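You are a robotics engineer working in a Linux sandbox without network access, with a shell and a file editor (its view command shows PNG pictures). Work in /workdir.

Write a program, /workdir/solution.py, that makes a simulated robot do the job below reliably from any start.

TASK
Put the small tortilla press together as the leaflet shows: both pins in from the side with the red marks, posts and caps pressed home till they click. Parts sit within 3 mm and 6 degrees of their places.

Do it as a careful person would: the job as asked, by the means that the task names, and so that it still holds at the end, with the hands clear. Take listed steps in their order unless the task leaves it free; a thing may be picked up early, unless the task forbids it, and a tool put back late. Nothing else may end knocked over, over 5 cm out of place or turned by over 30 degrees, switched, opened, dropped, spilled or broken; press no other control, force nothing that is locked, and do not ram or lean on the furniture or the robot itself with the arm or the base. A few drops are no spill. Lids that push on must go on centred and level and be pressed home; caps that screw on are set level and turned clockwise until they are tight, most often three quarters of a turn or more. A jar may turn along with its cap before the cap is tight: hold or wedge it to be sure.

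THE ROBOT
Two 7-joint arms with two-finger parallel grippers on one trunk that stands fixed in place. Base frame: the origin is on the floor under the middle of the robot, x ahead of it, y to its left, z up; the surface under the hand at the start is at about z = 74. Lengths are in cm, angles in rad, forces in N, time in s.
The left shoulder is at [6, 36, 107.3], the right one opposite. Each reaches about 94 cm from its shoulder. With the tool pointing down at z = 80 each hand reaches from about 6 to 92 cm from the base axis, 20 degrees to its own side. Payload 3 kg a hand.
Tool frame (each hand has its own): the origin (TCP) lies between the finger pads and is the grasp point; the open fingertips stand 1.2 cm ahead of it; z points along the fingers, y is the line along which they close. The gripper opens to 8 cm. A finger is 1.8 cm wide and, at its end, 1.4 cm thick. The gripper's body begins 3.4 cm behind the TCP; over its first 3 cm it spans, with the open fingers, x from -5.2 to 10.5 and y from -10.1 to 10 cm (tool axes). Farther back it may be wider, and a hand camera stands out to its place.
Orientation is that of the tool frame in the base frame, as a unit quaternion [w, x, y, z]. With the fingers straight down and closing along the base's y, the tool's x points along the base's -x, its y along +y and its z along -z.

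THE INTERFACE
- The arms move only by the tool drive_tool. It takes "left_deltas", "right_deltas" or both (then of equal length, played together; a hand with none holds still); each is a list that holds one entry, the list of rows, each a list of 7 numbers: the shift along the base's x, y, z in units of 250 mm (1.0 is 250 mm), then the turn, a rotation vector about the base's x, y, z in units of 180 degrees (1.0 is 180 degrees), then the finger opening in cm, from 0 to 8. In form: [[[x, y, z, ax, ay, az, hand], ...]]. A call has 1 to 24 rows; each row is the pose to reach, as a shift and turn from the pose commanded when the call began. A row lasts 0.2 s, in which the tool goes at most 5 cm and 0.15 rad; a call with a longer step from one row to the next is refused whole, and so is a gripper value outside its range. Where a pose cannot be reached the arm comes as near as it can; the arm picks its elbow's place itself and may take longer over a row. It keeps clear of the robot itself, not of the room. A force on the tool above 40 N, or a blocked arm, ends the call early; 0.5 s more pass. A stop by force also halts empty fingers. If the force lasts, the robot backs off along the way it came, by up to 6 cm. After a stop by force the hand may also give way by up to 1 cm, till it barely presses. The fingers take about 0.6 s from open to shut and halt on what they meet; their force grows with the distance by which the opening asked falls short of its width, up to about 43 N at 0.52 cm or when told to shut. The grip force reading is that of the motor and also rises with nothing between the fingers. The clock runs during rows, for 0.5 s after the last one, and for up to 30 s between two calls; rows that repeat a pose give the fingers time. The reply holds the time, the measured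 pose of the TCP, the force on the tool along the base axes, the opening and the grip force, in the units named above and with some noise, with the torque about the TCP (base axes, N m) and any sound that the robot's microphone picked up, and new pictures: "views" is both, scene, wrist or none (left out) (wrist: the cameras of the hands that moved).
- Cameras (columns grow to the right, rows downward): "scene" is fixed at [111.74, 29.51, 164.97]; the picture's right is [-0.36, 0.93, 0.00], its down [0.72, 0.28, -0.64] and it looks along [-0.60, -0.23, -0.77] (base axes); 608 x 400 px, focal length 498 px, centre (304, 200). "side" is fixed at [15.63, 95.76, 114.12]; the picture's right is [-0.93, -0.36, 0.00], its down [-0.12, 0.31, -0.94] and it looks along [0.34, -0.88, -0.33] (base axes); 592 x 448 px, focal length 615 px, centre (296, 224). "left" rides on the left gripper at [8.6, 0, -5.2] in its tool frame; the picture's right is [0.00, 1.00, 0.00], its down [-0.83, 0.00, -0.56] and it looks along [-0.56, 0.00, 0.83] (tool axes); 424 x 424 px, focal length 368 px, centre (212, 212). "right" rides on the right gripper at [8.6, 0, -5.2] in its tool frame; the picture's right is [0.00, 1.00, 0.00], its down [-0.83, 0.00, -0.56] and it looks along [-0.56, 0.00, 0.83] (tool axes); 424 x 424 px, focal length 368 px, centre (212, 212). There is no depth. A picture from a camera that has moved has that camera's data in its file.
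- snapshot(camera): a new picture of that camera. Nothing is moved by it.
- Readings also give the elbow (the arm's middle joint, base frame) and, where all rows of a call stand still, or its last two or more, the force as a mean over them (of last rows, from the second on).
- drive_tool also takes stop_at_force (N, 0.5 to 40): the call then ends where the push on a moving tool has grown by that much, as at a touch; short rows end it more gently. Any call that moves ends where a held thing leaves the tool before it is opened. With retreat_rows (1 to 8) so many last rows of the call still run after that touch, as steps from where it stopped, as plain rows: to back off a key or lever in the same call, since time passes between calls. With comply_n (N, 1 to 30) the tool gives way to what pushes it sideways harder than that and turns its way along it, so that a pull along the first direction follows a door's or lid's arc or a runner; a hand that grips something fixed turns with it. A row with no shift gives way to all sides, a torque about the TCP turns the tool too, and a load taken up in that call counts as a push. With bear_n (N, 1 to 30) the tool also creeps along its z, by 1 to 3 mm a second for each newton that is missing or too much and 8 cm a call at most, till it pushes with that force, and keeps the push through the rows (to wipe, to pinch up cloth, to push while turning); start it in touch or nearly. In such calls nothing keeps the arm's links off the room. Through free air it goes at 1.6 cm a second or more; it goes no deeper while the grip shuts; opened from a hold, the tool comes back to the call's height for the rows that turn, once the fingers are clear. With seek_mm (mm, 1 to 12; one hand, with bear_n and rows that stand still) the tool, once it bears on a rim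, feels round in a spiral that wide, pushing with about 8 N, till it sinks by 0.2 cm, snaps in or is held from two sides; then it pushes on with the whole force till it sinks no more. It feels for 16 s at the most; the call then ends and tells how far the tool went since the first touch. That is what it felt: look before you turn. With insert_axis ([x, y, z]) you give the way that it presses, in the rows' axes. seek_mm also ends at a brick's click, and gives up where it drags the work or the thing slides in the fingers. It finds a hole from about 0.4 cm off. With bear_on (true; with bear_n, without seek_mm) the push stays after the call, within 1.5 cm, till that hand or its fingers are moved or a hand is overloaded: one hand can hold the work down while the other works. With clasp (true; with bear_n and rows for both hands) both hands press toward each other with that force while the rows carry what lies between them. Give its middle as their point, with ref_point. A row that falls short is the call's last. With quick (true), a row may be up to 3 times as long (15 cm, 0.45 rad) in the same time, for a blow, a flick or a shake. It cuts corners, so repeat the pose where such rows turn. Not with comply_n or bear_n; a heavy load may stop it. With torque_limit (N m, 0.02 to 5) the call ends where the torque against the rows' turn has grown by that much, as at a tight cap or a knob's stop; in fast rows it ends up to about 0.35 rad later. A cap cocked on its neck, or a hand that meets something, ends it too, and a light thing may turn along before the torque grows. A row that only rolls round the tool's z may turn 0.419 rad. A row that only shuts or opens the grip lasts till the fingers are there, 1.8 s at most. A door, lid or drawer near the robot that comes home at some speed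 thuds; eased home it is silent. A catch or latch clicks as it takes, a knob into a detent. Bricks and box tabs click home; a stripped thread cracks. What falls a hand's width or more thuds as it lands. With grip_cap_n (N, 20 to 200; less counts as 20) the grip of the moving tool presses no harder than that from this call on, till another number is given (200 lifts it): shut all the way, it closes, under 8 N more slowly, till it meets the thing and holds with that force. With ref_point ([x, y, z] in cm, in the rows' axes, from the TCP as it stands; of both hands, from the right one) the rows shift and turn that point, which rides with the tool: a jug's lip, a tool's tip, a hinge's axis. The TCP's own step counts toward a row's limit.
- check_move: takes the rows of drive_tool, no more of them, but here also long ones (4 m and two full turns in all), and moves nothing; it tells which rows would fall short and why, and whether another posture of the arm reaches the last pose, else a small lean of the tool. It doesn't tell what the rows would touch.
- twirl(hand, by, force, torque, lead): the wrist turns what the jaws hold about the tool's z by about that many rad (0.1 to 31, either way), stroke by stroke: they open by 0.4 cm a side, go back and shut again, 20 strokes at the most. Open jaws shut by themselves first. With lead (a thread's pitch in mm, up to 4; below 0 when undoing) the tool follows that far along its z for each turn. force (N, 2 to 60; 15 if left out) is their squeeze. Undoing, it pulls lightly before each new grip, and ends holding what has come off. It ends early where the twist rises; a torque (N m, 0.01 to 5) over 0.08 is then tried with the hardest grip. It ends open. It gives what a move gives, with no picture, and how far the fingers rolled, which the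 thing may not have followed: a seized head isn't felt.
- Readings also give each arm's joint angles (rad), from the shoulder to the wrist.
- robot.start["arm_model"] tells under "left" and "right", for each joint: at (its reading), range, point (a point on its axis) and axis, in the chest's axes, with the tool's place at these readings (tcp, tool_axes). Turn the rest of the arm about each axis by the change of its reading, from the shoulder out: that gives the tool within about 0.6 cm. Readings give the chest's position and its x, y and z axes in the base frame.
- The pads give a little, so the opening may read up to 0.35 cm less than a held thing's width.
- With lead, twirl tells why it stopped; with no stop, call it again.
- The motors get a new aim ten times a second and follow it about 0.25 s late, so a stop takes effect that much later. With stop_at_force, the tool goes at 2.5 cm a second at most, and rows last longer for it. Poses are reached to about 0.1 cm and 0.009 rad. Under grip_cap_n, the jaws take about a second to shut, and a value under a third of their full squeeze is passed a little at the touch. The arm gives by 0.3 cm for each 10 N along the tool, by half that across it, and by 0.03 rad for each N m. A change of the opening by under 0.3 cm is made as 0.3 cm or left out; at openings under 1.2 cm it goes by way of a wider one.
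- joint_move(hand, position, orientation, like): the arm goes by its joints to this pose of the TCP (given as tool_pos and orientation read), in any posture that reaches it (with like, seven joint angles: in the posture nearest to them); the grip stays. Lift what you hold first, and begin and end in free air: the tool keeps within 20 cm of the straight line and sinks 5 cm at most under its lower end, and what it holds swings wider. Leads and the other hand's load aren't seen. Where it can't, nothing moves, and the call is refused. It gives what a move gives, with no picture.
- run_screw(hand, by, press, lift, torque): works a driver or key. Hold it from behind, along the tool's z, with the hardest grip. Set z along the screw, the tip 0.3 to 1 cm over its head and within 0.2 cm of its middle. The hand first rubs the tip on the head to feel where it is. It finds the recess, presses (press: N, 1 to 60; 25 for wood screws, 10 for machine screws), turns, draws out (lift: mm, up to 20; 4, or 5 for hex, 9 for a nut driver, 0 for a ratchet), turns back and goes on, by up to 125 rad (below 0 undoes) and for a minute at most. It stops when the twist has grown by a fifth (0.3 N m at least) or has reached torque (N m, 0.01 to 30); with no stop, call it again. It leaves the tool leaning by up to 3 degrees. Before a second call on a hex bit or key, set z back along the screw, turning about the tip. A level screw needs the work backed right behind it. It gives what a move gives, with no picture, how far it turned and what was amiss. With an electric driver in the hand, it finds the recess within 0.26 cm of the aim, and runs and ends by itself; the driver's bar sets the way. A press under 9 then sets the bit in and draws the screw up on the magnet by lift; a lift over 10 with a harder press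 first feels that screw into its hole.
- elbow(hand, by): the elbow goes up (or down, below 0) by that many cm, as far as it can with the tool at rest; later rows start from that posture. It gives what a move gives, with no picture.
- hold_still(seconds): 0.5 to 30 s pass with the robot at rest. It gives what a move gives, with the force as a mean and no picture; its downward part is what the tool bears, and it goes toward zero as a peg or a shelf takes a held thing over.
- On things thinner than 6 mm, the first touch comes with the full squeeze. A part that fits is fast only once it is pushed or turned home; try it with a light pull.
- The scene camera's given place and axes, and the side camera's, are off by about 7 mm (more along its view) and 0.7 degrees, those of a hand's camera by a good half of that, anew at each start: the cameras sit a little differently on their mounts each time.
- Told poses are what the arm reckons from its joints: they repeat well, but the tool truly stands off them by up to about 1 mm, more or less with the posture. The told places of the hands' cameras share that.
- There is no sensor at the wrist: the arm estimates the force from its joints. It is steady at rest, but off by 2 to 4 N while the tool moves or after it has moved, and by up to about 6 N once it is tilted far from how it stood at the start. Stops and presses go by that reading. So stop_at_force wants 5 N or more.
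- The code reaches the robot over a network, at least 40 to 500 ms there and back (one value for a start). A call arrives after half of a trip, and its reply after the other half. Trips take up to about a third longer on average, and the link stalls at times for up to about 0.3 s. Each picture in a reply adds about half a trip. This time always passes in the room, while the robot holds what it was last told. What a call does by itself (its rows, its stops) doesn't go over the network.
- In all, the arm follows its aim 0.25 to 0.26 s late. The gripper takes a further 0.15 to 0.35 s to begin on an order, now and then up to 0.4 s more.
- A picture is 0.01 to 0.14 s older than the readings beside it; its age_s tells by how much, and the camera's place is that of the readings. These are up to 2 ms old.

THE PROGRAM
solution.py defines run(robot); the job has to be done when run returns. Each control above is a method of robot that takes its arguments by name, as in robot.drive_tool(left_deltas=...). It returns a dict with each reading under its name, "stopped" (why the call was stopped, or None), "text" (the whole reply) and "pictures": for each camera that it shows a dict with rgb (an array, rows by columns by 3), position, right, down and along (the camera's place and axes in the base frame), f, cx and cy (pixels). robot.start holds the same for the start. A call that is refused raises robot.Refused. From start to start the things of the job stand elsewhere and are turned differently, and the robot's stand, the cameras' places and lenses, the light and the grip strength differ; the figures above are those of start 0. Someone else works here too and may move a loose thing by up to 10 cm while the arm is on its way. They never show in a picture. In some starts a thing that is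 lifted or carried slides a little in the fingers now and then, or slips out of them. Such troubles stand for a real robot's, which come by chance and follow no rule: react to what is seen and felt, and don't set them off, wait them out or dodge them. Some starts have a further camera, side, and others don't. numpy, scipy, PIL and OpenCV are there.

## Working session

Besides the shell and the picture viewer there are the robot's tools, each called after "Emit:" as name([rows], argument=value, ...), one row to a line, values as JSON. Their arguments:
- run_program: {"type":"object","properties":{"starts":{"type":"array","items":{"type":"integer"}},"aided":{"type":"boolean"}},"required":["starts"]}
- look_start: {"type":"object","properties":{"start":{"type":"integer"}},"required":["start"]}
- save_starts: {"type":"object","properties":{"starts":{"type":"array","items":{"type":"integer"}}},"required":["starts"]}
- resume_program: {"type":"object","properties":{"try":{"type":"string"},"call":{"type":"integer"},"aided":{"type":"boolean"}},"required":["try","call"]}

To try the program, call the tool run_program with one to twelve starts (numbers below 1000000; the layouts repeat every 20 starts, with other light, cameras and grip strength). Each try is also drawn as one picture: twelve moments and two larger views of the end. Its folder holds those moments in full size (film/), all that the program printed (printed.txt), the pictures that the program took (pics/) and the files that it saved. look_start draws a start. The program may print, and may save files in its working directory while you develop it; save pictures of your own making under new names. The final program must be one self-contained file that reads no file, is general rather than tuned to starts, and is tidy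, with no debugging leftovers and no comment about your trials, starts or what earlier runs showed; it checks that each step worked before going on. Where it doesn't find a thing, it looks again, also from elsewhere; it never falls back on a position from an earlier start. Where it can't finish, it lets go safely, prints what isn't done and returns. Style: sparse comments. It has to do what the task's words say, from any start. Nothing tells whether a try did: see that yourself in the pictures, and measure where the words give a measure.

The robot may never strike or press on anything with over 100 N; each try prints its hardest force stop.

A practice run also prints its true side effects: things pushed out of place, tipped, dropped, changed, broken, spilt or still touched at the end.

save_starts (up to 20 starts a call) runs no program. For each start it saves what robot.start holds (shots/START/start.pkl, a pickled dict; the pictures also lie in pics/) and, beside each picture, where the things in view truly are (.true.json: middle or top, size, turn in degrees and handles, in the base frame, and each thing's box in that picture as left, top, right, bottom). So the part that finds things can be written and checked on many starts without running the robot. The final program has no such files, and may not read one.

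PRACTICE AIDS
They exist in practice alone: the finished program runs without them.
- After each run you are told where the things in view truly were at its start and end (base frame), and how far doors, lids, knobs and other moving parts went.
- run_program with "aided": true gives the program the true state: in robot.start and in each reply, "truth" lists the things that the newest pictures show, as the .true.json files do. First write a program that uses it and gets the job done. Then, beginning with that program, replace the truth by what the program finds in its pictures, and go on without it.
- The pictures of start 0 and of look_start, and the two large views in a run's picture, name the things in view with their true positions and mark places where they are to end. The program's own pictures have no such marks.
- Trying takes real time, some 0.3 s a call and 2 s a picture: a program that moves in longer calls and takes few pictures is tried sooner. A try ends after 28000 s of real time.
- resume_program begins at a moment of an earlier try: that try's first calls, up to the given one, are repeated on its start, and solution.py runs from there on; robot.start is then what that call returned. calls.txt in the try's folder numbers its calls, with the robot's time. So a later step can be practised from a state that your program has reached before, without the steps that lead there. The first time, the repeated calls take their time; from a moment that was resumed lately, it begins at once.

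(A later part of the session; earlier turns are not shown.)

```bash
            raise Trouble(f'the {hand.side} hand gets no view of the {subjects[0].name}')
        return views

    def judge(self, thing, pose, views, slack=None, reaches=(6, 4, 3, 2, 2)):
        """Fits the thing from this pose; returns the pose and how well edges and colours agree."""
        slack = thing.slack if slack is None else slack
        pose, edges = fit(thing.shape, pose, views, slack, reaches, thing, pivot=shift(*place(pose, thing.middle)))
        return thing.tidy(pose), edges * colour_match(thing.shape, pose, views, thing, pose[2, 3] < self.level + 2.5)

    def refit(self, thing, views, slack=None):
        """Updates a thing's pose; tells whether it is there, in the last view too."""
        pose, score = self.judge(thing, thing.pose, views, slack, (9, 6, 4, 3, 2, 2))
        last = self.judge(thing, pose, views[-1:], spread(0.1, 0.1, 0.1, 0.3, 0.3, 0.3), (3, 2))[1]
        note('refit', thing, pose, score, last)  #D
        if min(score, last) < 0.2:
            return False
        thing.put(pose, thing.carrier)
        return True

    def find(self, thing, views, low, high, rests=None, cell=0.2, yaws=(0, 360), least=0.15):
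        """Searches the views for the thing between these corners; tells whether it is found."""
        plan, found = Plan(views, low, high, thing, cell), []
        for rest in rests or thing.rests:
            for pose in plan.search(thing.shape, shift(z=self.level) @ rest, 5, yaws):
                pose, score = self.judge(thing, pose, views)
                doubts = sum(norm(place(pose, thing.middle) - spot) < 1.5 for spot in thing.doubted)
                found.append((score * 0.6 ** doubts, pose))
        score, pose = max(found, key=lambda f: f[0])
        note('find', thing, pose, *sorted((f[0] for f in found), reverse=True)[:4])  #D
        if score > least:
            thing.put(pose)
        return score > least

    def on_board(self, margin):
        corners = place(self.board.pose, BOARD.fixed[:, :3])
        return corners.min(0) - margin, corners.max(0) + margin

    def search(self, thing):
        """Looks for a thing round its last place, then all over the table."""
        rests = thing.rests + thing.fallen
        if thing.local is not None:
            thing.lose()
            thing.put(moved(thing.pose, [*thing.pose[:2, 3], self.level]))
            near, hand = thing.centre, min(self.hands, key=lambda h: abs(norm(h.shoulder - thing.centre) - 50))
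            self.park(hand.other)
            views = self.study(hand, [thing], near, 36)
            thing.lose()
            reach = 14 + norm(np.ptp(np.reshape(thing.shape.bounds, (-1, 3)), axis=0)) / 2
            if self.find(thing, views, near - reach, near + reach, rests, least=0.25):
                return
        for nudge in (0, 6):
            if self.find(thing, self.overview(nudge), *self.on_board(14), rests):
                return
        raise Trouble(f'the {thing.name} is nowhere to be seen')

    def survey(self):
        """Finds the board, the leaflet and the base, calibrates both cameras on the base, then finds the parts."""
        table = (15, -60), (105, 80)
        for nudge in (0, 6, -5):
            views = self.overview(nudge)
            if (self.find(self.board, views, *table, cell=0.5, yaws=(-20, 20), least=0.05)
                    and self.find(self.leaflet, views, *table, cell=0.5, yaws=(-20, 20), least=0.03)
                    and self.find(self.base, views, *self.on_board(8), least=0.1)):
                break
        else:
            raise Trouble('the board, the leaflet or the base is nowhere to be seen')
        self.level = np.mean([self.calibrate(hand) for hand in self.hands])
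        for thing in (self.board, self.leaflet):
            thing.put(self.judge(thing, thing.pose, views, reaches=(10, 7, 5, 3, 2, 2))[0])
        for part in (self.lid, self.lever, *self.posts, *self.pins, *self.caps):
            self.find(part, views, *self.on_board(9))

    def calibrate(self, hand):
        self.park(hand.other)
        for attempt in range(3):
            views = []
            for yaw, lean, opening in ((0, -25, 4), (-45, -5, 2), (-90, 0, 6), (45, -5, 4)):
                if self.travel(hand, aimed(self.base.centre, yaw * hand.sign, lean, 28 + attempt), opening):
                    views.append(self.look(hand))
            pose, score = calibrate(hand, views, self.base) if len(views) > 2 else (None, 0)
            note('calibrate', self.base, pose, score, len(views), *(inv(CAMERA) @ hand.mount)[:3, 3])  #D
            if score > 0.5:
                self.base.put(pose)
                return pose[2, 3]
            hand.mount = CAMERA
            self.search(self.base)
        raise Trouble(f'the {hand.side} camera could not be calibrated')

    def examine(self, hand, thing):
        """A close look at a loose thing; where it isn't at its place, it is searched for."""
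        views = self.study(hand, [thing], thing.centre, thing.distance)
        if self.refit(thing, views):
            return views
        thing.doubted.append(thing.centre)
        self.search(thing)
        return None
EOF
cat > src/f_job.py <<'EOF'


# ---------------------------------------------------------------- the job

APPROACH = 3.5
PROBES = [(0, 0)] + [(r * np.cos(a), r * np.sin(a)) for r in (0.18, 0.36) for a in np.radians([90, 270, 30, 210, 150, 330])]


def pusher(side, x, axis, lean=0):
    """The pose, in the base's frame, of shut fingers that touch a pin's end or a cap at x, from that side."""
    edge = shift(x, axis[0], axis[1] - (0.15 if lean else 0.4)) @ turn('z', 90 + 90 * side)
    return edge @ turn('y', -lean) @ DOWN @ shift(0.9, 0, -1.2)


class Job(Bench):
    def clear_at(self, hand, poses, obstacles, opening):
        return all(hand.strain(T) < 1 and self.room(hand, T, obstacles, opening) > 0.02 for T in poses)

    def deliveries(self, hand, part, grip):
        """Ways to bring a part held like this to its place, cheapest first."""
        options, base = [], self.base.pose
        for cost, goal, hover in part.goals([p for p in self.mounted() if p is not part]):
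            poses = [base @ goal @ grip, base @ hover @ grip]
            side = hand.sign * place(base @ moved(goal, 0), goal[:3, 3] * [1, 0, 0])[1] * 0
            options.append((cost + side + max(hand.strain(T) for T in poses) ** 2, goal, hover, poses))
        return sorted(options, key=lambda o: o[0])

    def choose_grip(self, part, hands):
        """The cheapest hand and grip that take the part where it lies and can bring it to its place."""
        options = []
        for hand, (cost, roll, grip, width) in itertools.product(hands, part.grips()):
            T = part.pose @ roll @ grip
            if tilt(T) < 62 and hand.strain(T) < 1 and abs((part.pose @ grip)[2, 1]) < 0.5:
                far = max(0, -hand.sign * (T[1, 3] - self.base.centre[1])) / 40
                cost += hand.strain(T) ** 2 + far + tilt(T) / 90 + self.whim * self.chance.random()
                options.append((cost, hand, roll, grip, width))
        best = None
        for cost, hand, roll, grip, width in sorted(options, key=lambda o: o[0]):
            if best and cost > best[0]:
                break
            T, obstacles = part.pose @ roll @ grip, self.obstacles(hand, [part], other=False)
            way = [T @ shift(z=-back) for back in (0, APPROACH / 2, APPROACH)]
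            gape = next((g for g in (1.8, 1.1, 0.6) if self.clear_at(hand, way, obstacles, width + g)), None)
            for extra, goal, hover, poses in self.deliveries(hand, part, grip) if gape else ():
                if self.clear_at(hand, poses, obstacles, width):
                    total = cost + extra + (1.8 - gape) / 3
                    best = best if best and best[0] <= total else (total, hand, roll, grip, width, gape)
                    break
        note('grip', part, None, *([best[1].side, best[0], tilt(part.pose @ best[2] @ best[3]), best[5]] if best else [None]))  #D
        return best and best[1:]

    def take(self, hand, part, views, roll, grip, width, gape):
        """Shuts the hand on the part; tells whether the part was still there."""
        self.go(hand, part.pose @ roll @ grip @ shift(z=-APPROACH), width + gape)
        if not self.refit(part, views + [self.look(hand)]):
            self.search(part)
            return False
        T = part.pose @ roll @ grip
        self.steer(hand, T @ shift(z=1.0 - APPROACH))
        if isinstance(part, Cap):
            self.feel_for_cap(hand, part, T)
            T = part.pose @ roll @ grip
            hand.slide(T[:3, 2] * (T[2, 3] - hand.pose[2, 3]) / T[2, 2])
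        elif hand.feel(T[:3, 3] - hand.pose[:3, 3], 0.25) and gap(hand.pose, T) > 0.35:
            raise Trouble(f'the fingers met something on their way to the {part.name}')
        hand.grip(0)
        if abs(hand.opening - width) > 0.3:
            raise Trouble(f'the fingers missed the {part.name}')
        if part is not self.base:
            slip = inv(hand.pose) @ T
            settled = shift(slip[0, 3], 0, slip[2, 3]) @ turn('y', np.degrees(rotvec(slip)[1]))
            part.put(hand.pose @ settled @ inv(grip), hand)
        return True

    def feel_for_cap(self, hand, cap, T):
        """The fingertips find the walls of the cap's cradle, or else the board: that gives the cap's height."""
        touched = hand.feel(T[:3, 3] - hand.pose[:3, 3] + 1.4 * T[:3, 2], 0.1, 5)
        height = lowest(solid(finger_boxes(hand.opening), hand.pose))
        below = cap.pose[2, 3] - height
        note('cap touch', cap, None, touched, height - self.level, below)  #D
        if not touched or below < -0.25:
            raise Trouble(f'the fingers did not get beside the {cap.name}')
        cap.put(moved(cap.pose, [*cap.pose[:2, 3], height + (0.2 if below < 0.55 else 0.88)]))

    def steer(self, hand, T, point=(0, 0, 0)):
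        """A short move that brings this point of the tool exactly to its place; turns come in coarse steps."""
        if angle(hand.pose, T) > 0.6:
            hand.move(T, step=0.8)
        hand.slide(place(T, point) - place(hand.pose, point), 0.5)
        self.check_hold(hand)

    def steer_part(self, hand, part, goal):
        self.steer(hand, self.base.pose @ goal @ inv(part.local), place(part.local, part.key))

    def offset(self, part, goal):
        """How far the part's key point is from its goal, in the base's axes."""
        return place(inv(self.base.pose) @ part.pose, part.key) - place(goal, part.key)

    def fetch(self, part):
        """Picks the part up, unless a hand has it; returns that hand."""
        for _ in range(4):
            if part.carrier in self.hands:
                return part.carrier
            if not part.known:
                self.search(part)
            hands = [h for h in ([self.left] if isinstance(part, Cap) else self.hands) if not self.held(h)]
            plan = self.choose_grip(part, hands)
            hand = plan[0] if plan else min(self.hands, key=lambda h: abs(norm(h.shoulder - part.centre) - 50))
            self.park(hand.other)
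            views = self.examine(hand, part)
            if views:
                self.check_facing(part, views)
                plan = self.choose_grip(part, hands)
                if not plan:
                    raise Trouble(f'there is no way to take the {part.name}')
                if plan[0] is hand and self.take(hand, part, views, *plan[1:]):
                    hand.slide(3 * UP, 0.75)
                    self.check_hold(hand)
                    return hand
        raise Trouble(f'the {part.name} could not be picked up')

    def check_facing(self, part, views):
        """Turns a cap's pose round where its bore shows at the wrong end."""
        if isinstance(part, Cap):
            votes = [(side, view.darkness(part.pose, np.array([0.8 * side, 0, 0]), part)) for view in views for side in (1, -1)]
            note('bore', part, None, *votes)  #D
            if sum(side * (min(dark, 0.5) - 0.25) for side, dark in votes if dark is not None) < 0:
                part.put(part.pose @ turn('z', 180))

    def see_base(self, views):
        if not self.refit(self.base, views):
            self.search(self.base)
            raise Trouble('the base has moved')

    def bring(self, part):
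        """Holds the part before its place and measures, with both cameras, how it stands to the base."""
        hand = self.fetch(part)
        self.park(hand.other)
        goal, hover = self.choose_goal(hand, part)
        self.go(hand, self.base.pose @ hover @ inv(part.local))
        own = self.look(hand)
        views = self.study(hand.other, [part, self.base], place(part.pose, part.key), 19)
        self.park(hand.other)
        self.check_hold(hand)
        self.see_base(views)
        base = self.base.pose
        own_base = fit(BASE, base, [own], spread(0.1, 0.1, 0.05, 0.05, 0.05, 0.2), subject=self.base)[0]
        tool, found = inv(base) @ hand.pose, []
        for x, z, pitch in sorted(itertools.product((0, -0.6, 0.6), (0, -0.6, 0.6), (0, -8, 8)), key=np.count_nonzero):
            first = tool @ shift(x, 0, z) @ turn('y', pitch) @ part.local
            found.append(fit(part.shape, first, [own, *views], spread(0.4, 0.12, 0.4, 0.4, 4, 0.4), (8, 6, 4, 3, 2, 2),
                             part, [own_base] + [base] * len(views), tool))
            if found[0][1] > 0.6:
                break
        pose, score = max(found, key=lambda f: f[1] - 0.05 * gap(f[0], tool @ part.local))
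        note('held', part, base @ pose, score, len(found), inv(tool) @ pose @ inv(part.local))  #D
        if score < 0.25:
            raise Trouble(f'the {part.name} is not seen in the hand')
        part.put(base @ pose, hand)
        return hand, self.choose_goal(hand, part, goal)[0]

    def choose_goal(self, hand, part, near=None):
        obstacles = self.obstacles(hand, other=False)
        for _, goal, hover, poses in self.deliveries(hand, part, inv(part.local)):
            if (near is None or gap(goal, near) < 3.5 and angle(goal, near) < 60) and self.clear_at(hand, poses, obstacles, hand.opening):
                return goal, hover
        raise Trouble(f'the {part.name} cannot be brought to its place as it is held')

    def let_go(self, hand, carrier=None, gape=1.0):
        part = self.held(hand)
        if part:
            part.put(part.pose, carrier)
        hand.grip(min(8.0, hand.opening + gape))
        hand.slide(-APPROACH * hand.pose[:3, 2])

    def press(self, pushes):
        """Each hand pushes its way in small steps; tells whether something clicked."""
        for _ in range(16):
            rows = {}
            for hand, way in pushes:
                poses = hand.line(0.2 * way, 0.07)
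                rows.update(hand.rows(poses + poses[-1:] * 2, hand.pose))
            self.log.append(self.robot.drive_tool(**rows))
            clicked = any(line.startswith('heard') and ('snap' in line or 'click' in line) for line in self.log[-1]['text'].split('\n'))
            force = max(-hand.read('ft_force') @ way for hand, way in pushes)
            if clicked or force > 29 or self.log[-1]['stopped']:
                break
        note('press', None, None, clicked, force, _)  #D
        for hand, way in pushes:
            hand.slide(-0.02 * max(force, 0) * way)
        return clicked

    def seat_post(self, post):
        hand, goal = self.bring(post)
        depth = SOCKET_TOP - SOCKET_FLOOR
        self.steer_part(hand, post, shift(z=depth + 0.3) @ goal)
        hand.feel(-(depth + 0.4) * UP, force=8)
        note('post down', post, None, *self.offset(post, goal))  #D
        if self.offset(post, goal)[2] > depth / 2:
            hand.drive([hand.pose] * 3, bear_n=10, seek_mm=4, insert_axis=[0, 0, -1])
            note('post sought', post, None, *self.offset(post, goal))  #D
        if self.offset(post, goal)[2] > depth / 2 or not self.press([(hand, -UP)]):
            hand.slide(3 * UP, 0.4)
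            raise Trouble(f'the {post.name} did not click home')
        self.let_go(hand, self.base, 0.8)
        post.put(self.base.pose @ goal, self.base)

    def working_room(self, base):
        """The least clearance and the most strain of the hands at the pins, with the base at this pose."""
        poses = [(self.left, shift(-6.6, *HINGE) @ turn('x', -30) @ DOWN @ shift(z=-1), 1.7),
                 (self.left, pusher(-1, -5, PIVOT), 0.1), (self.right, pusher(1, 4.6, PIVOT, 20), 0.1)]
        for pin in self.pins:
            poses += [(self.right, base_x @ pin.seat @ DOWN @ shift(z=-0.5), 1.7) for base_x in (shift(3), shift(pin.length + 1))]
        obstacles = np.concatenate([solid(t.shape.bounds, t.pose) for t in (self.leaflet, self.lever)
                                    if t.known and t.carrier is None])
        return (min(self.room(hand, base @ T, obstacles, opening) for hand, T, opening in poses),
                max(hand.strain(base @ T) for hand, T, _ in poses))

    def well_placed(self):
        room, strain = self.working_room(self.base.pose)
        return room > 0.5 and strain < 0.85 and abs(wrap(heading(self.base.pose[:3, 0]) + 90)) < 25

    def choose_drag(self, hands):
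        """A place where both hands can work on the base, red side to the right hand, and a way to slide it there."""
        now, board, places = self.base.pose, self.board.pose, []
        facing = heading(now[:3, 0])
        for x, y in itertools.product(np.arange(-7, 7.1, 1.0), np.arange(-4.5, 4.6, 1.5)):
            for yaw in {heading(-board[:3, 1]), facing if abs(wrap(facing + 90)) < 20 else heading(-board[:3, 1])}:
                T = shift(*place(board, [x, y, 0])[:2], now[2, 3]) @ turn('z', yaw)
                room, strain = self.working_room(T)
                if room > 0.8 and strain < 0.82:
                    places.append((gap(T, now) / 10 + angle(T, now) / 100 + strain ** 2 + max(0, 2.5 - room) / 4, T))
        others = self.obstacles(self.left, [self.base, *self.mounted()], other=False)[1:]
        for (_, T), hand in itertools.product(sorted(places, key=lambda p: p[0])[:25], hands):
            by = wrap(heading(T[:3, 0]) - facing)
            for by in [by] + [by - np.copysign(360, by)] * int(abs(by) > 120):
                way = [moved(now, now[:3, 3] + (T - now)[:3, 3] * k) for k in np.linspace(0, 1, 6)]
                way += [moved(turn('z', by * k) @ now, T[:3, 3]) for k in np.linspace(0, 1, int(abs(by) / 10) + 2)[1:]]
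                if min(clearance(solid(BASE.bounds, B), others) for B in way[1:]) < 0.4:
                    continue
                for _, roll, grip, width in sorted(self.base.grips(), key=lambda g: g[0] + max(hand.strain(B @ g[2]) for B in way)):
                    on = self.obstacles(hand, [self.base, *self.posts], other=False)
                    if (self.clear_at(hand, [B @ grip for B in way], others, width + 1.1)
                            and self.clear_at(hand, [now @ grip], on, width + 1.1)):
                        return hand, (roll, grip, width, 1.1), way
        raise Trouble('there is no way to make room round the base')

    def place_base(self):
        hands = sorted((h for h in self.hands if not self.held(h)), key=lambda h: h.strain(shift(*self.base.centre) @ DOWN))
        hand = self.choose_drag(hands)[0]
        self.park(hand.other)
        views = self.examine(hand, self.base)
        if views:
            hand, plan, way = self.choose_drag([hand])
            if self.take(hand, self.base, views, *plan):
                grip = inv(self.base.pose) @ hand.pose
                hand.move(*(B @ grip for B in way[1:]), step=1.0)
                self.base.put(shift(*place(hand.pose, inv(grip)[:3, 3])[:2], way[0][2, 3]) @ turn('z', heading((hand.pose @ inv(grip))[:3, 0])))
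                self.let_go(hand)
                self.examine(hand, self.base)

    def lay(self, part):
        hand, goal = self.bring(part)
        self.steer_part(hand, part, shift(z=2.6 if part is self.lid else 3.1) @ goal)
        hand.feel(-(self.offset(part, goal)[2] + 0.5) * UP)
        note('laid', part, None, *self.offset(part, goal))  #D
        if self.offset(part, goal)[2] > 0.5:
            hand.slide(3 * UP, 0.5)
            raise Trouble(f'the {part.name} did not go down into its place')
        self.let_go(hand, self.base)
        part.put(self.base.pose @ part.seat, self.base)
        self.check_laid(hand, part)

    def check_laid(self, hand, part):
        """The lid or the lever has to lie with its hole in line; else it counts as loose again."""
        views = self.study(hand, [part, self.base], place(part.pose, part.key), 22)
        self.see_base(views)
        if not self.refit(part, views, spread(0.5, 0.5, 0.15, 1, 1, 3)):
            self.search(part)
            raise Trouble(f'the {part.name} is not on the press')
        off = self.offset(part, part.seat)
        note('checked', part, None, *off, angle(part.local, part.seat))  #D
        if abs(off[1]) > 0.2 or abs(off[2]) > 0.3 or angle(part.local, part.seat) > 3:
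            part.put(part.pose)
            raise Trouble(f'the hole of the {part.name} is out of line')

    def insert_pin(self, pin):
        hand, goal = self.bring(pin)
        inward, before = -self.base.pose[:3, 0], moved(goal, place(pin.seat, [0.45 - pin.length, 0, 0]))
        for y, z in PROBES:
            self.steer_part(hand, pin, shift(0, y, z) @ before)
            hand.feel(1.2 * inward, 0.1, 5)
            if self.offset(pin, before)[0] < -0.9:
                break
            hand.slide(-0.6 * inward)
        else:
            hand.slide(-1.5 * inward)
            raise Trouble(f'the {pin.name} does not find its hole')
        if (y, z) != (0, 0):
            pin.put(shift(*self.base.pose[:3, :3] @ [0, -y, -z]) @ pin.pose, hand)
        for _ in range(3):
            if self.offset(pin, goal)[0] > 0.25:
                hand.feel(self.offset(pin, goal)[0] * inward, 0.15, 7)
        note('pin in', pin, None, y, z, *self.offset(pin, goal))  #D
        if self.offset(pin, goal)[0] > 0.5:
            hand.slide((self.offset(pin, before)[0] - 1) * inward, 0.4)
            self.check_laid(hand.other, pin.through)
            raise Trouble(f'the {pin.name} is blocked')
        self.let_go(hand, self.base)
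        self.push_home(pin)
        self.right.slide(-1.5 * inward)

    def push_home(self, pin, beside=()):
        """Shut fingers push the pin's head up to the wood and stay there, leaning clear of these poses of the other hand."""
        hand, base = self.right, self.base.pose
        head = max(pin.local[0, 3], pin.seat[0, 3]) + 0.8
        for lean in (0, 20, 30):
            home = base @ pusher(1, pin.face + 1.6, pin.axis, lean)
            if all(self.room(hand, home, solid(PADDED_HAND, T), 0.1) > 0.3 for T in beside):
                break
        self.go(hand, base @ pusher(1, head + 0.7, pin.axis, lean), 0.0)
        touched = hand.feel(home[:3, 3] - hand.pose[:3, 3] - 0.6 * base[:3, 0], 0.1)
        short = (hand.pose - home)[:3, 3] @ base[:3, 0]
        note('home', pin, None, touched, short, lean)  #D
        pin.put(base @ pin.seat @ shift(-short), self.base)
        if not touched or abs(short) > 0.35:
            pin.put(pin.pose)
            hand.slide(1.5 * base[:3, 0])
            raise Trouble(f'the {pin.name} is not home')

    def put_cap(self, cap):
        hand, goal = self.bring(cap)
        base = self.base.pose
        inward, before = base[:3, 0], moved(goal, place(cap.seat, [-1.4, 0, 0]))
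        self.push_home(cap.pin, [base @ goal @ inv(cap.local), base @ pusher(-1, cap.seat[0, 3] - 0.6, cap.axis)])
        backing = self.right.pose
        for y, z in PROBES:
            self.steer_part(hand, cap, shift(0, y, z) @ before)
            hand.feel(1.45 * inward, 0.07, 5)
            on = self.offset(cap, before)[0] - (self.right.pose - backing)[:3, 3] @ inward - 0.35
            note('cap on', cap, None, y, z, on)  #D
            if on > 0.55:
                break
            hand.slide(-0.8 * inward)
        else:
            self.right.slide(1.5 * inward)
            raise Trouble(f'the {cap.name} does not go onto its pin')
        self.let_go(hand, self.base, 0.6)
        self.go(hand, base @ pusher(-1, cap.local[0, 3] - 1.6, cap.axis), 0.0)
        hand.feel(1.6 * inward, 0.1, 5)
        clicked = self.press([(hand, inward), (self.right, -inward)])
        hand.slide(-1.5 * inward)
        self.right.slide(1.5 * inward)
        cap.put(base @ cap.seat, self.base if clicked else None)
        if not clicked:
            raise Trouble(f'the {cap.name} did not click home')

    def next_step(self):
        part = next((p for p in self.parts if p.carrier is not self.base), None)
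        if part is None:
            return None
        if not self.base.known:
            return 'base', lambda: self.search(self.base)
        if part not in self.posts and not self.well_placed():
            return 'base', self.place_base
        step = {Post: self.seat_post, Pin: self.insert_pin, Cap: self.put_cap}.get(type(part), self.lay)
        return part.name, lambda: step(part)

    def recover(self):
        for hand in self.hands:
            if not self.held(hand) and hand.asked == 0 and hand.opening > 0.5:
                hand.grip(min(8.0, hand.opening + 1))
            if hand.pose[2, 3] < self.level + 12 and not self.travel(hand, raised(hand.pose, self.level + 14)):
                hand.feel(3 * UP, 0.4, 10)

    def assemble(self):
        self.survey()
        self.caps.sort(key=lambda cap: -cap.centre[0] if cap.known else 0)
        tries = {}
        while step := self.next_step():
            name, action = step
            tries[name] = tries.get(name, 0) + 1
            if tries[name] > 6:
                raise Trouble(f'the {name} could not be put in its place')
            self.whim = 0.3 * (tries[name] - 1)
            try:
                action()
            except Trouble as trouble:
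                print(f'Trying again: {trouble}.')
                self.recover()


def run(robot):
    job = Job(robot)
    DEBUG(job)  #D
    try:
        job.assemble()
    except Trouble as trouble:
        print(f'Stopped: {trouble}.')
    for hand in job.hands:
        job.park(hand)
    missing = [part.name for part in job.parts if part.carrier is not job.base]
    print('Not done: ' + ', '.join(missing) + '.' if missing else 'The press is together.')
EOF
cat > debug.py <<'EOF'


import pickle, time as _time
np.set_printoptions(precision=2, suppress=True, linewidth=200)
_J = []
_F = open('log.txt', 'w')
def DEBUG(job): _J.append(job); job.calls = 0
def _fmt(x):
    if isinstance(x, np.ndarray) and x.shape == (4, 4): return '[%s | %s]' % (' '.join('%.2f' % v for v in x[:3, 3]), ' '.join('%.1f' % v for v in np.degrees(rotvec(x))))
    if isinstance(x, tuple): return '(' + ','.join(map(_fmt, x)) + ')'
    return '%.2f' % x if isinstance(x, (float, np.floating)) else str(x)
def note(what, thing, pose, *values):
    job = _J[0] if _J else None
    if what == 'CHECK':
        job.calls += 1
        if 'fall short' in pose: print('   check', thing.side, pose[pose.find('fall short'):][:230].split('\n')[0], file=_F)
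        return
    if what == 'CALL':
        extra = [l for l in pose['text'].split('\n') if l.startswith('heard')]
        if pose['stopped'] and 'as much as was asked' not in pose['stopped']: extra.append(pose['stopped'][:200])
        if gap(thing.pose, values[0]) > 1.5 and not pose['stopped']: extra.append('short by %.1f' % gap(thing.pose, values[0]))
        if extra: print('  !', '%.0fs' % pose['time'], thing.side, thing.pose[:3, 3], extra, file=_F)
        return
    where = '' if pose is None else '@%s %.0f' % (place(pose, thing.middle), heading(pose[:3, 0]))
    print('%.0fs' % (job.log[-1]['time'] if job else 0), what, thing.name if thing else '', where, *map(_fmt, values), file=_F)
    _F.flush()
_print = print
def print(*a, **k):
    _print(*a, **k)
    if 'file' not in k: _print('>>', *a, file=_F); _F.flush()
EOF
cat > build.sh <<'EOF'
#!/bin/bash
# build.sh [final]
if [ "$1" = final ]; then cat src/*.py | grep -v '#D$' > solution.py; else cat src/*.py debug.py > solution.py; fi
python3 -m py_compile solution.py && wc -l solution.py
EOF
chmod +x build.sh; ./build.sh
cat > tmp/t2.py <<'EOF'
import sys,time,pickle,os; sys.path.insert(0,'/workdir')
from devlib import *
G=load();exec(open('/workdir/debug.py').read().replace("open('log.txt', 'w')","__import__('sys').stdout"),G);globals().update({k:v for k,v in G.items() if k!='print'})
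def truepose(t):
    T=shift(*t['centre'])@turn('z',t['yaw']);n=t['name']
    return {'press base':T@shift(0,.8,-2.5),'press lid':T@shift(0,-1.53,-1.72),'press post':T@shift(0,0,-4.03),'press lever':T@shift(0,-11.8,0),
      'long hinge pin':T@turn('z',-90)@shift(-5.65),'short lever pin':T@turn('z',-90)@shift(-3.65),'pin cap':T@turn('z',-90),'grey work board':T@turn('z',90),'tortilla press leaflet':T@turn('z',90)@shift(-9.35,0,-13.2)@turn('y',29)}.get(n)
NAME={BASE:'press base',LID:'press lid',POST:'press post',LEVER:'press lever',LONG_PIN:'long hinge pin',SHORT_PIN:'short lever pin',CAP:'pin cap',BOARD:'grey work board',LEAFLET:'tortilla press leaflet'}
class Fake:
    def __init__(s,n): s.start=pickle.load(open(f'/workdir/shots/{n}/start.pkl','rb'))
def mkjob(s):
    j=Job(Fake(s));G['_J'][:]=[j];return j
def views(j,D,names):
    out=[]
    for n in names:
        p=D['pics'][n];r={**j.robot.start,**p['read'],'pictures':{p['side']:p}};h=getattr(j,p['side'])
        r[h.other.side+'_tool_pos']=h.other.rest[:3,3];j.log.append(r);out.append(View(h,r,j.things))
    return out
if __name__=='__main__':
  G['note']=lambda w,t,p,*v: LAST.append(v)
  for s in map(int,sys.argv[1:]):
    LAST=[];j=mkjob(s);D=pickle.load(open(f'/workdir/runs/004_start{s}/exp3.pkl','rb'));V=views(j,D,['o0','o1','o2','o3']);out=[]
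    def rep(t,t0):
        tr=[truepose(x) for x in D['truth'] if x['name']==NAME[t.shape]]
        e=min([(round(float(gap(t.pose,T)),1),round(angle(t.pose,T))) for T in tr]) if t.known and tr else None
        out.append(f"{t.name[:9]} {e} {np.array(LAST[-1])[:3]} {time.time()-t0:.0f}s")
    table=(15,-60),(105,80)
    t0=time.time();j.find(j.board,V,*table,cell=.5,yaws=(-20,20),least=.05);rep(j.board,t0)
    t0=time.time();j.find(j.leaflet,V,*table,cell=.5,yaws=(-20,20),least=.03);rep(j.leaflet,t0)
    t0=time.time();j.find(j.base,V,*j.on_board(8),least=.1);rep(j.base,t0)
    for h in j.hands: j.base.put(calibrate(h,views(j,D,[f'{h.side}{i}' for i in(1,2,3,6)]),j.base)[0])
    for t in(j.board,j.leaflet): t0=time.time();p,q=j.judge(t,t.pose,V,reaches=(10,7,5,3,2,2));t.put(p);LAST.append([q]);rep(t,t0)
    for t in(j.lid,j.lever,*j.posts,*j.pins,*j.caps): t0=time.time();j.find(t,V,*j.on_board(9));rep(t,t0)
    print(s,'; '.join(out))
EOF
python3 tmp/t2.py 0 1 7 10
```

```text
1417 solution.py
0 board (0.5, 0) [0.66 0.57 0.57] 0s; leaflet (0.2, 1) [0.65 0.44 0.42] 0s; base (0.4, 1) [0.56 0.28 0.19] 2s; board (0.2, 0) [0.87] 0s; leaflet (0.1, 0) [0.82] 0s; lid (0.1, 0) [0.73 0.5  0.33] 2s; lever (0.8, 4) [0.88 0.88 0.77] 6s; first pos (0.2, 0) [0.86 0.86 0.8 ] 1s; second po (0.1, 0) [0.8  0.8  0.28] 1s; long pin (20.0, 88) [0.22 0.21 0.21] 1s; short pin (13.0, 90) [0.28 0.27 0.25] 1s; long pin' (0.2, 89) [0.6  0.57 0.57] 1s; short pin (0.2, 83) [0.57 0.57 0.2 ] 1s
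1 board (0.4, 1) [0.63 0.54 0.53] 0s; leaflet (0.4, 0) [0.8  0.47 0.46] 0s; base (0.7, 1) [0.57 0.29 0.17] 2s; board (0.2, 0) [0.9] 0s; leaflet (0.1, 0) [0.86] 0s; lid (0.1, 0) [0.8  0.55 0.44] 2s; lever (0.6, 3) [0.8  0.61 0.61] 6s; first pos (0.1, 180) [0.89 0.89 0.86] 1s; second po (0.1, 0) [0.86 0.86 0.4 ] 1s; long pin (50.8, 86) [0.24 0.23 0.21] 1s; short pin (50.4, 90) [0.24 0.12 0.11] 1s; long pin' (8.8, 179) [0.4  0.32 0.28] 1s; short pin (35.3, 178) [0.32 0.25 0.23] 1s
7 board (0.5, 1) [0.34 0.28 0.28] 0s; leaflet (0.2, 1) [0.49 0.33 0.22] 0s; base (0.6, 1) [0.6  0.27 0.18] 2s; board (0.2, 0) [0.82] 0s; leaflet (0.1, 0) [0.79] 0s; lid (0.1, 0) [0.87 0.63 0.36] 2s; lever (0.4, 7) [0.55 0.55 0.54] 7s; first pos (0.1, 179) [0.89 0.89 0.76] 1s; second po (0.1, 179) [0.76 0.76 0.48] 1s; long pin (50.7, 86) [0.25 0.24 0.19] 1s; short pin (50.4, 94) [0.42 0.24 0.23] 1s; long pin' (0.2, 91) [0.65 0.22 0.2 ] 1s; short pin (14.6, 149) [0.31 0.22 0.2 ] 1s
10 board (0.4, 0) [0.36 0.27 0.25] 0s; leaflet (0.8, 2) [0.5  0.48 0.4 ] 0s; base (0.7, 0) [0.47 0.36 0.24] 2s; board (0.2, 0) [0.87] 0s; leaflet (0.1, 0) [0.87] 0s; lid (0.1, 0) [0.8  0.56 0.32] 2s; lever (0.5, 3) [0.79 0.79 0.78] 7s; first pos (0.2, 2) [0.81 0.54 0.54] 1s; second po (18.3, 88) [0.58 0.54 0.54] 1s; long pin (19.4, 90) [0.2 0.2 0.2] 1s; short pin (12.4, 89) [0.27 0.25 0.25] 1s; long pin' (0.1, 91) [0.58 0.52 0.48] 1s; short pin (0.1, 86) [0.52 0.48 0.48] 1s
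```

```bash
cd /workdir && ls && cat build.sh && wc -l src/*.py debug.py && cat src/a_shapes.py
```

```text
__pycache__
ba1.py
ba2.py
ba3.py
ba4.py
build.sh
debug.py
dev_exp.py
devlib.py
exp1.py
exp10.py
exp2.py
exp3.py
exp4.py
exp5.py
exp6.py
exp7.py
exp8.py
exp9.py
explib.py
geo.py
mk.sh
old
pics
runs
sheet.py
shots
show.py
solution.py
src
start0
tmp
#!/bin/bash
# build.sh [final]
if [ "$1" = final ]; then cat src/*.py | grep -v '#D$' > solution.py; else cat src/*.py debug.py > solution.py; fi
python3 -m py_compile solution.py && wc -l solution.py
  245 src/a_shapes.py
  257 src/b_vision.py
  125 src/c_motion.py
  138 src/d_parts.py
  219 src/e_bench.py
  403 src/f_job.py
   30 debug.py
 1417 total
"""Puts the tortilla press together with two arms and their hand cameras. Lengths are in cm."""
import itertools

import cv2
import numpy as np
from scipy.spatial.transform import Rotation

inv = np.linalg.inv
norm = np.linalg.norm


# ---------------------------------------------------------------- frames

def shift(x=0.0, y=0.0, z=0.0):
    T = np.eye(4)
    T[:3, 3] = x, y, z
    return T


def twist(v):
    T = shift(*v[:3])
    T[:3, :3] = Rotation.from_rotvec(v[3:]).as_matrix()
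    return T


def turn(axis, degrees):
    return twist(np.eye(6)[3 + 'xyz'.index(axis)] * np.radians(degrees))


def place(T, points):
    return np.asarray(points, float) @ T[:3, :3].T + T[:3, 3]


def moved(T, position):
    T = T.copy()
    T[:3, 3] = position
    return T


def rotvec(T):
    return Rotation.from_matrix(T[:3, :3]).as_rotvec()


def angle(A, B):
    return np.degrees(norm(rotvec(inv(A) @ B)))


def raised(T, height):
    return moved(T, [T[0, 3], T[1, 3], max(T[2, 3], height)])


def gap(A, B):
    return norm(A[:3, 3] - B[:3, 3])


def heading(v):
    return np.degrees(np.arctan2(v[1], v[0]))


def wrap(degrees):
    return (degrees + 180) % 360 - 180


# ---------------------------------------------------------------- shapes
# An edge sample is a row: the point, the edge's direction, and a step out of the solid.

def line(a, b, out=(0, 0, 0.02), step=0.3):
    a, b = np.array(a, float), np.array(b, float)
    n = max(2, round(norm(b - a) / step) - 1)
    points = a + (b - a) * np.arange(1, n + 1)[:, None] / (n + 1)
    return np.hstack([points, np.tile((b - a) / norm(b - a), (n, 1)), np.tile(out, (n, 1))])


def ring(centre, axis, radius, side=1, count=20):
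    n, u, v = np.roll(np.eye(3), -axis, axis=0)
    a = np.arange(count)[:, None] * 2 * np.pi / count
    points = np.array(centre) + radius * (np.cos(a) * u + np.sin(a) * v)
    return np.hstack([points, np.cos(a) * v - np.sin(a) * u, np.tile(0.02 * side * n, (count, 1))])


def oblong(x0, x1, y0, y1, z, step=0.3):
    corners = [(x0, y0, z), (x1, y0, z), (x1, y1, z), (x0, y1, z)]
    return np.vstack([line(corners[k - 1], corners[k], step=step) for k in range(4)])


def box_edges(box, bevel, step):
    edges = []
    for along, i, j in ((0, 1, 2), (1, 2, 0), (2, 0, 1)):
        for si, sj in itertools.product((0, 1), repeat=2):
            out, a = np.zeros(3), np.zeros(3)
            out[[i, j]] = 2 * si - 1, 2 * sj - 1
            a[[i, j]] = box[si][i], box[sj][j]
            a -= bevel * out
            b = a.copy()
            a[along], b[along] = box[0][along], box[1][along]
            edges.append(line(a, b, out * (bevel + 0.01), step))
    return np.vstack(edges)


def ray_hits(points, eye, boxes):
    """Which of the points a box hides from the eye."""
    rays = eye - points
    rays[np.abs(rays) < 1e-9] = 1e-9
    hit = np.zeros(len(points), bool)
    for low, high in boxes:
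        a, b = (low - points) / rays, (high - points) / rays
        enter, leave = np.minimum(a, b).max(1), np.maximum(a, b).min(1)
        hit |= (leave > np.maximum(enter, 0)) & (enter < 1)
    return hit


def solid(boxes, pose):
    """Boxes as rows of a centre and three half edges."""
    boxes = np.asarray(boxes, float)
    halves = (boxes[:, 1] - boxes[:, 0])[:, :, None] / 2 * pose[:3, :3].T
    return np.concatenate([place(pose, boxes.mean(1))[:, None], halves], 1)


def clearance(A, B):
    """How far two solids stand apart at least; below 0 where they overlap."""
    a, b = np.repeat(A, len(B), 0), np.tile(B, (len(A), 1, 1))
    edges = np.concatenate([a[:, 1:], b[:, 1:]], 1)
    axes = np.concatenate([edges, np.cross(a[:, 1:, None], b[:, None, 1:]).reshape(-1, 9, 3)], 1)
    size = norm(axes, axis=2)
    apart = abs(axes @ (a[:, 0] - b[:, 0])[..., None])[..., 0] - abs(axes @ edges.transpose(0, 2, 1)).sum(2)
    return np.where(size > 1e-6, apart / (size + 1e-12), -99).max(1).min()


def lowest(A):
    return (A[:, 0, 2] - abs(A[:, 1:, 2]).sum(1)).min()


class Shape:
    """Boxes (low, high), rods (axis, from, to, radius, bevel), drawn lines, boxes without edges,
    and groups of spots with their colour, on the thing and on the ground beside it."""

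    def __init__(self, boxes=(), rods=(), marks=(), bulk=(), spots=(), beside=(), bevel=0.03, step=0.3):
        self.rods, self.spots, self.beside, self.step = rods, spots, beside, step
        self.fixed = np.vstack([np.zeros((0, 9)), *marks, *(box_edges(b, bevel, step) for b in boxes)])
        boxes = [np.array(b, float) for b in (*boxes, *bulk)]
        self.cores = boxes + [self.rod_box(rod, 0.68, 0.1) for rod in rods]
        self.bounds = boxes + [self.rod_box(rod, 1.0, 0.0) for rod in rods]

    @staticmethod
    def rod_box(rod, scale, inset):
        axis, start, end, radius, _ = rod
        box = np.array([[-radius * scale] * 3, [radius * scale] * 3])
        box[:, axis] = start + inset, end - inset
        return box

    def edges(self, eye):
        """The edge samples that an eye at this point of the shape's frame sees."""
        found = [self.fixed]
        for axis, start, end, radius, bevel in self.rods:
            n = np.eye(3)[axis]
            across = eye - n * eye[axis]
            u = across / (norm(across) + 1e-9)
            c = min(1.0, radius / (norm(across) + 1e-9))
            for side in (-1, 1):
                r = c * u + side * np.sqrt(1 - c * c) * np.cross(n, u)
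                found.append(line(n * start + radius * r, n * end + radius * r, 0.02 * r, self.step))
            for side, at in ((-1, start), (1, end)):
                rim = ring(n * at, axis, radius - bevel, side, max(8, int(7 * radius / self.step)))
                facing = ((eye - rim[:, :3]) * (rim[:, :3] - n * at)).sum(1) > 0
                found.append(rim[facing | (side * (eye[axis] - at) > 0)])
        found = np.vstack(found)
        return found[~ray_hits(found[:, :3] + found[:, 6:], eye, self.cores)]


def grid(xs, ys, z):
    return np.array([(x, y, z) for x in xs for y in ys], float)


def holes(faces, y, z):
    return [ring((x, y, z), 0, 0.39, side) for x, side in faces]


def pin_shape(tip):
    along = np.linspace(-0.5, tip - 0.5, 10)
    return Shape(rods=[(0, -0.8, 0.8, 0.89, 0.08), (0, 0.8, tip, 0.345, 0.17)], spots=[('grey', grid(along, [0], 0))],
                 beside=[('grey', grid(along, [y], -0.5)) for y in (-1.7, 1.7)], step=0.15)


HINGE = (9.0, 3.8)
SOCKET_X, SOCKET_Y, SOCKET_TOP, SOCKET_FLOOR = 2.12, -9.8, 2.7, 1.1
POST_HEIGHT, POST_HOLE = 8.05, 6.3
PIVOT = (SOCKET_Y, SOCKET_FLOOR + POST_HOLE)
BOARD_HEIGHT, LEAFLET_TILT = 1.2, 29

# Every part's x axis runs along its pin. The base has its red marks at +x and its ears at +y.
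BASE = Shape(
    boxes=[((-8, -7.5, 0), (8, 7.5, 2.7)), ((-4, -12, 0), (4, -7.5, 2.7)),
           ((-5, 7.45, 0), (-3, 10.4, 5)), ((3, 7.45, 0), (5, 10.4, 5))],
    marks=[ring((0, -0.2, 2.78), 2, 6.6, count=130), *holes([(-5, -1), (-3, 1), (3, -1), (5, 1)], *HINGE),
           *(oblong(x - 0.9, x + 0.9, SOCKET_Y - 1.5, SOCKET_Y + 1.5, SOCKET_TOP, 0.2) for x in (-SOCKET_X, SOCKET_X))],
    spots=[('light', grid([-4, 0, 4], [-4, 0, 4], 2.8)),
           ('dark', np.vstack([grid([-6.8, 6.8], [-6.4, 6.2], 2.7), grid([0], [-11, -9], 2.7), grid([-4], [8, 9.5], 5)]))])
POST = Shape(
    boxes=[((-0.85, -1.46, 0), (0.85, 1.46, POST_HEIGHT))], marks=holes([(-0.85, -1), (0.85, 1)], 0, POST_HOLE),
    spots=[('dark', np.vstack([grid([-0.4, 0.4], [-0.9, 0.9], z) for z in (1, 4, 7.6)]))], bevel=0.01, step=0.2)
LID = Shape(
    boxes=[((-8, -7.1, 0), (8, 7.1, 1.95)), ((-2.9, 7.1, 0), (2.9, 10.17, 1.95)), ((-1.5, -3.43, 1.95), (1.5, 4.57, 3.48))],
    marks=[*holes([(-2.9, -1), (2.9, 1)], 9.1, 1.0), oblong(-1.51, 1.51, -3.44, 4.58, 1.95)],
    spots=[('light', np.vstack([grid([-6.5, -4, 4, 6.5], [-5.5, 0, 5.5], 2), grid([-2, 0, 2], [8, 9.5], 2)])),
           ('dark', grid([-0.8, 0.8], [-2.5, 0.5, 3.5], 3.5))])
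LEVER = Shape(
    boxes=[((-1.1, -1.2, -1.1), (1.1, 18.8, 1.1))], rods=[(1, 18.8, 24.8, 1.03, 0.45)],
    marks=holes([(-1.1, -1), (1.1, 1)], 0, 0), spots=[('light', grid([-0.4, 0.4], np.linspace(-0.5, 24, 12), 0.6))],
    beside=[('grey', grid([x], np.linspace(-0.5, 24, 10), 0)) for x in (-2.2, 2.2)])
LONG_PIN, SHORT_PIN = pin_shape(12.1), pin_shape(8.1)
CAP = Shape(rods=[(0, -0.8, 0.8, 0.9, 0.08)], marks=[ring((0.8, 0, 0), 0, 0.37)], step=0.12,
            spots=[('black', grid([-0.5, 0, 0.5], [-0.5, 0, 0.5], 0))])
BOARD = Shape(marks=[oblong(-16.5, 16.5, -42, 42, 0, 1.0)], spots=[('grey', oblong(-15, 15, -40.5, 40.5, 0, 6)[:, :3])],
              beside=[('wood', oblong(-17.6, 17.6, -43.1, 43.1, 0, 6)[:, :3])])
LEAFLET = Shape(
    marks=[line((0, -21, 0), (0, 21, 0), (-0.1, 0, 0), 0.6), *(line((0, y, 0), (0, y, 20), (-0.1, 0, 0), 0.6) for y in (-21, 21))],
    bulk=[((0, -21, 0), (6, 21, 31))], spots=[('grey', grid([0], np.linspace(-20, 20, 15), 0.8))],
    beside=[('wood', grid([-0.8], np.linspace(-20, 20, 15), -0.4)), ('wood', grid([0], [-25, -23, 23, 25], 0.8))])


def finger_shape(opening):
    """The crisp edges of the two pads, as a hand's own camera sees them."""
    marks = []
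    for side in (-1, 1):
        y = side * (opening / 2 + np.array([0.2, 0.3, 0.8, 0.944, 1.4]))
        marks += [line((0.88, y[3], -0.59), (0.88, y[3], 0.98), step=0.08),
                  line((0.88, y[0], 0.98), (0.88, y[4], 0.98), step=0.08),
                  line((0.68, y[2], -0.59), (-0.79, y[2], -0.59), step=0.12),
                  line((-0.79, y[1], -0.59), (-0.79, y[2], -0.59), step=0.1)]
    return Shape(marks=marks)


def finger_boxes(opening):
    half = opening / 2
    boxes = [((-0.9, half, -0.6), (0.9, half + 1.33, 1.2)), ((-1.0, half + 0.8, -1.5), (1.0, half + 2.1, -0.6)),
             ((-1.1, half + 1.2, -3.4), (1.1, half + 2.7, -1.5))]
    mirrored = [((low[0], -high[1], low[2]), (high[0], -low[1], high[2])) for low, high in boxes]
    return [np.array(b) for b in boxes + mirrored]


HAND_BOXES = [np.array(b, float) for b in (
    ((-2.4, -10.2, -10), (2.4, 10.2, -3.4)), ((-5.3, -1.8, -8.8), (-2.4, 1.8, -4.6)),
    ((6.4, -1.8, -8.2), (10.6, 1.8, -3.8)), ((2.4, -0.8, -10), (6.4, 0.8, -6)),
    ((-6, -8, -17), (6, 8, -10)), ((-5.5, -5.5, -30), (5.5, 5.5, -17)))]
PADDED_HAND = [box + [[-0.5], [0.5]] for box in HAND_BOXES]
```

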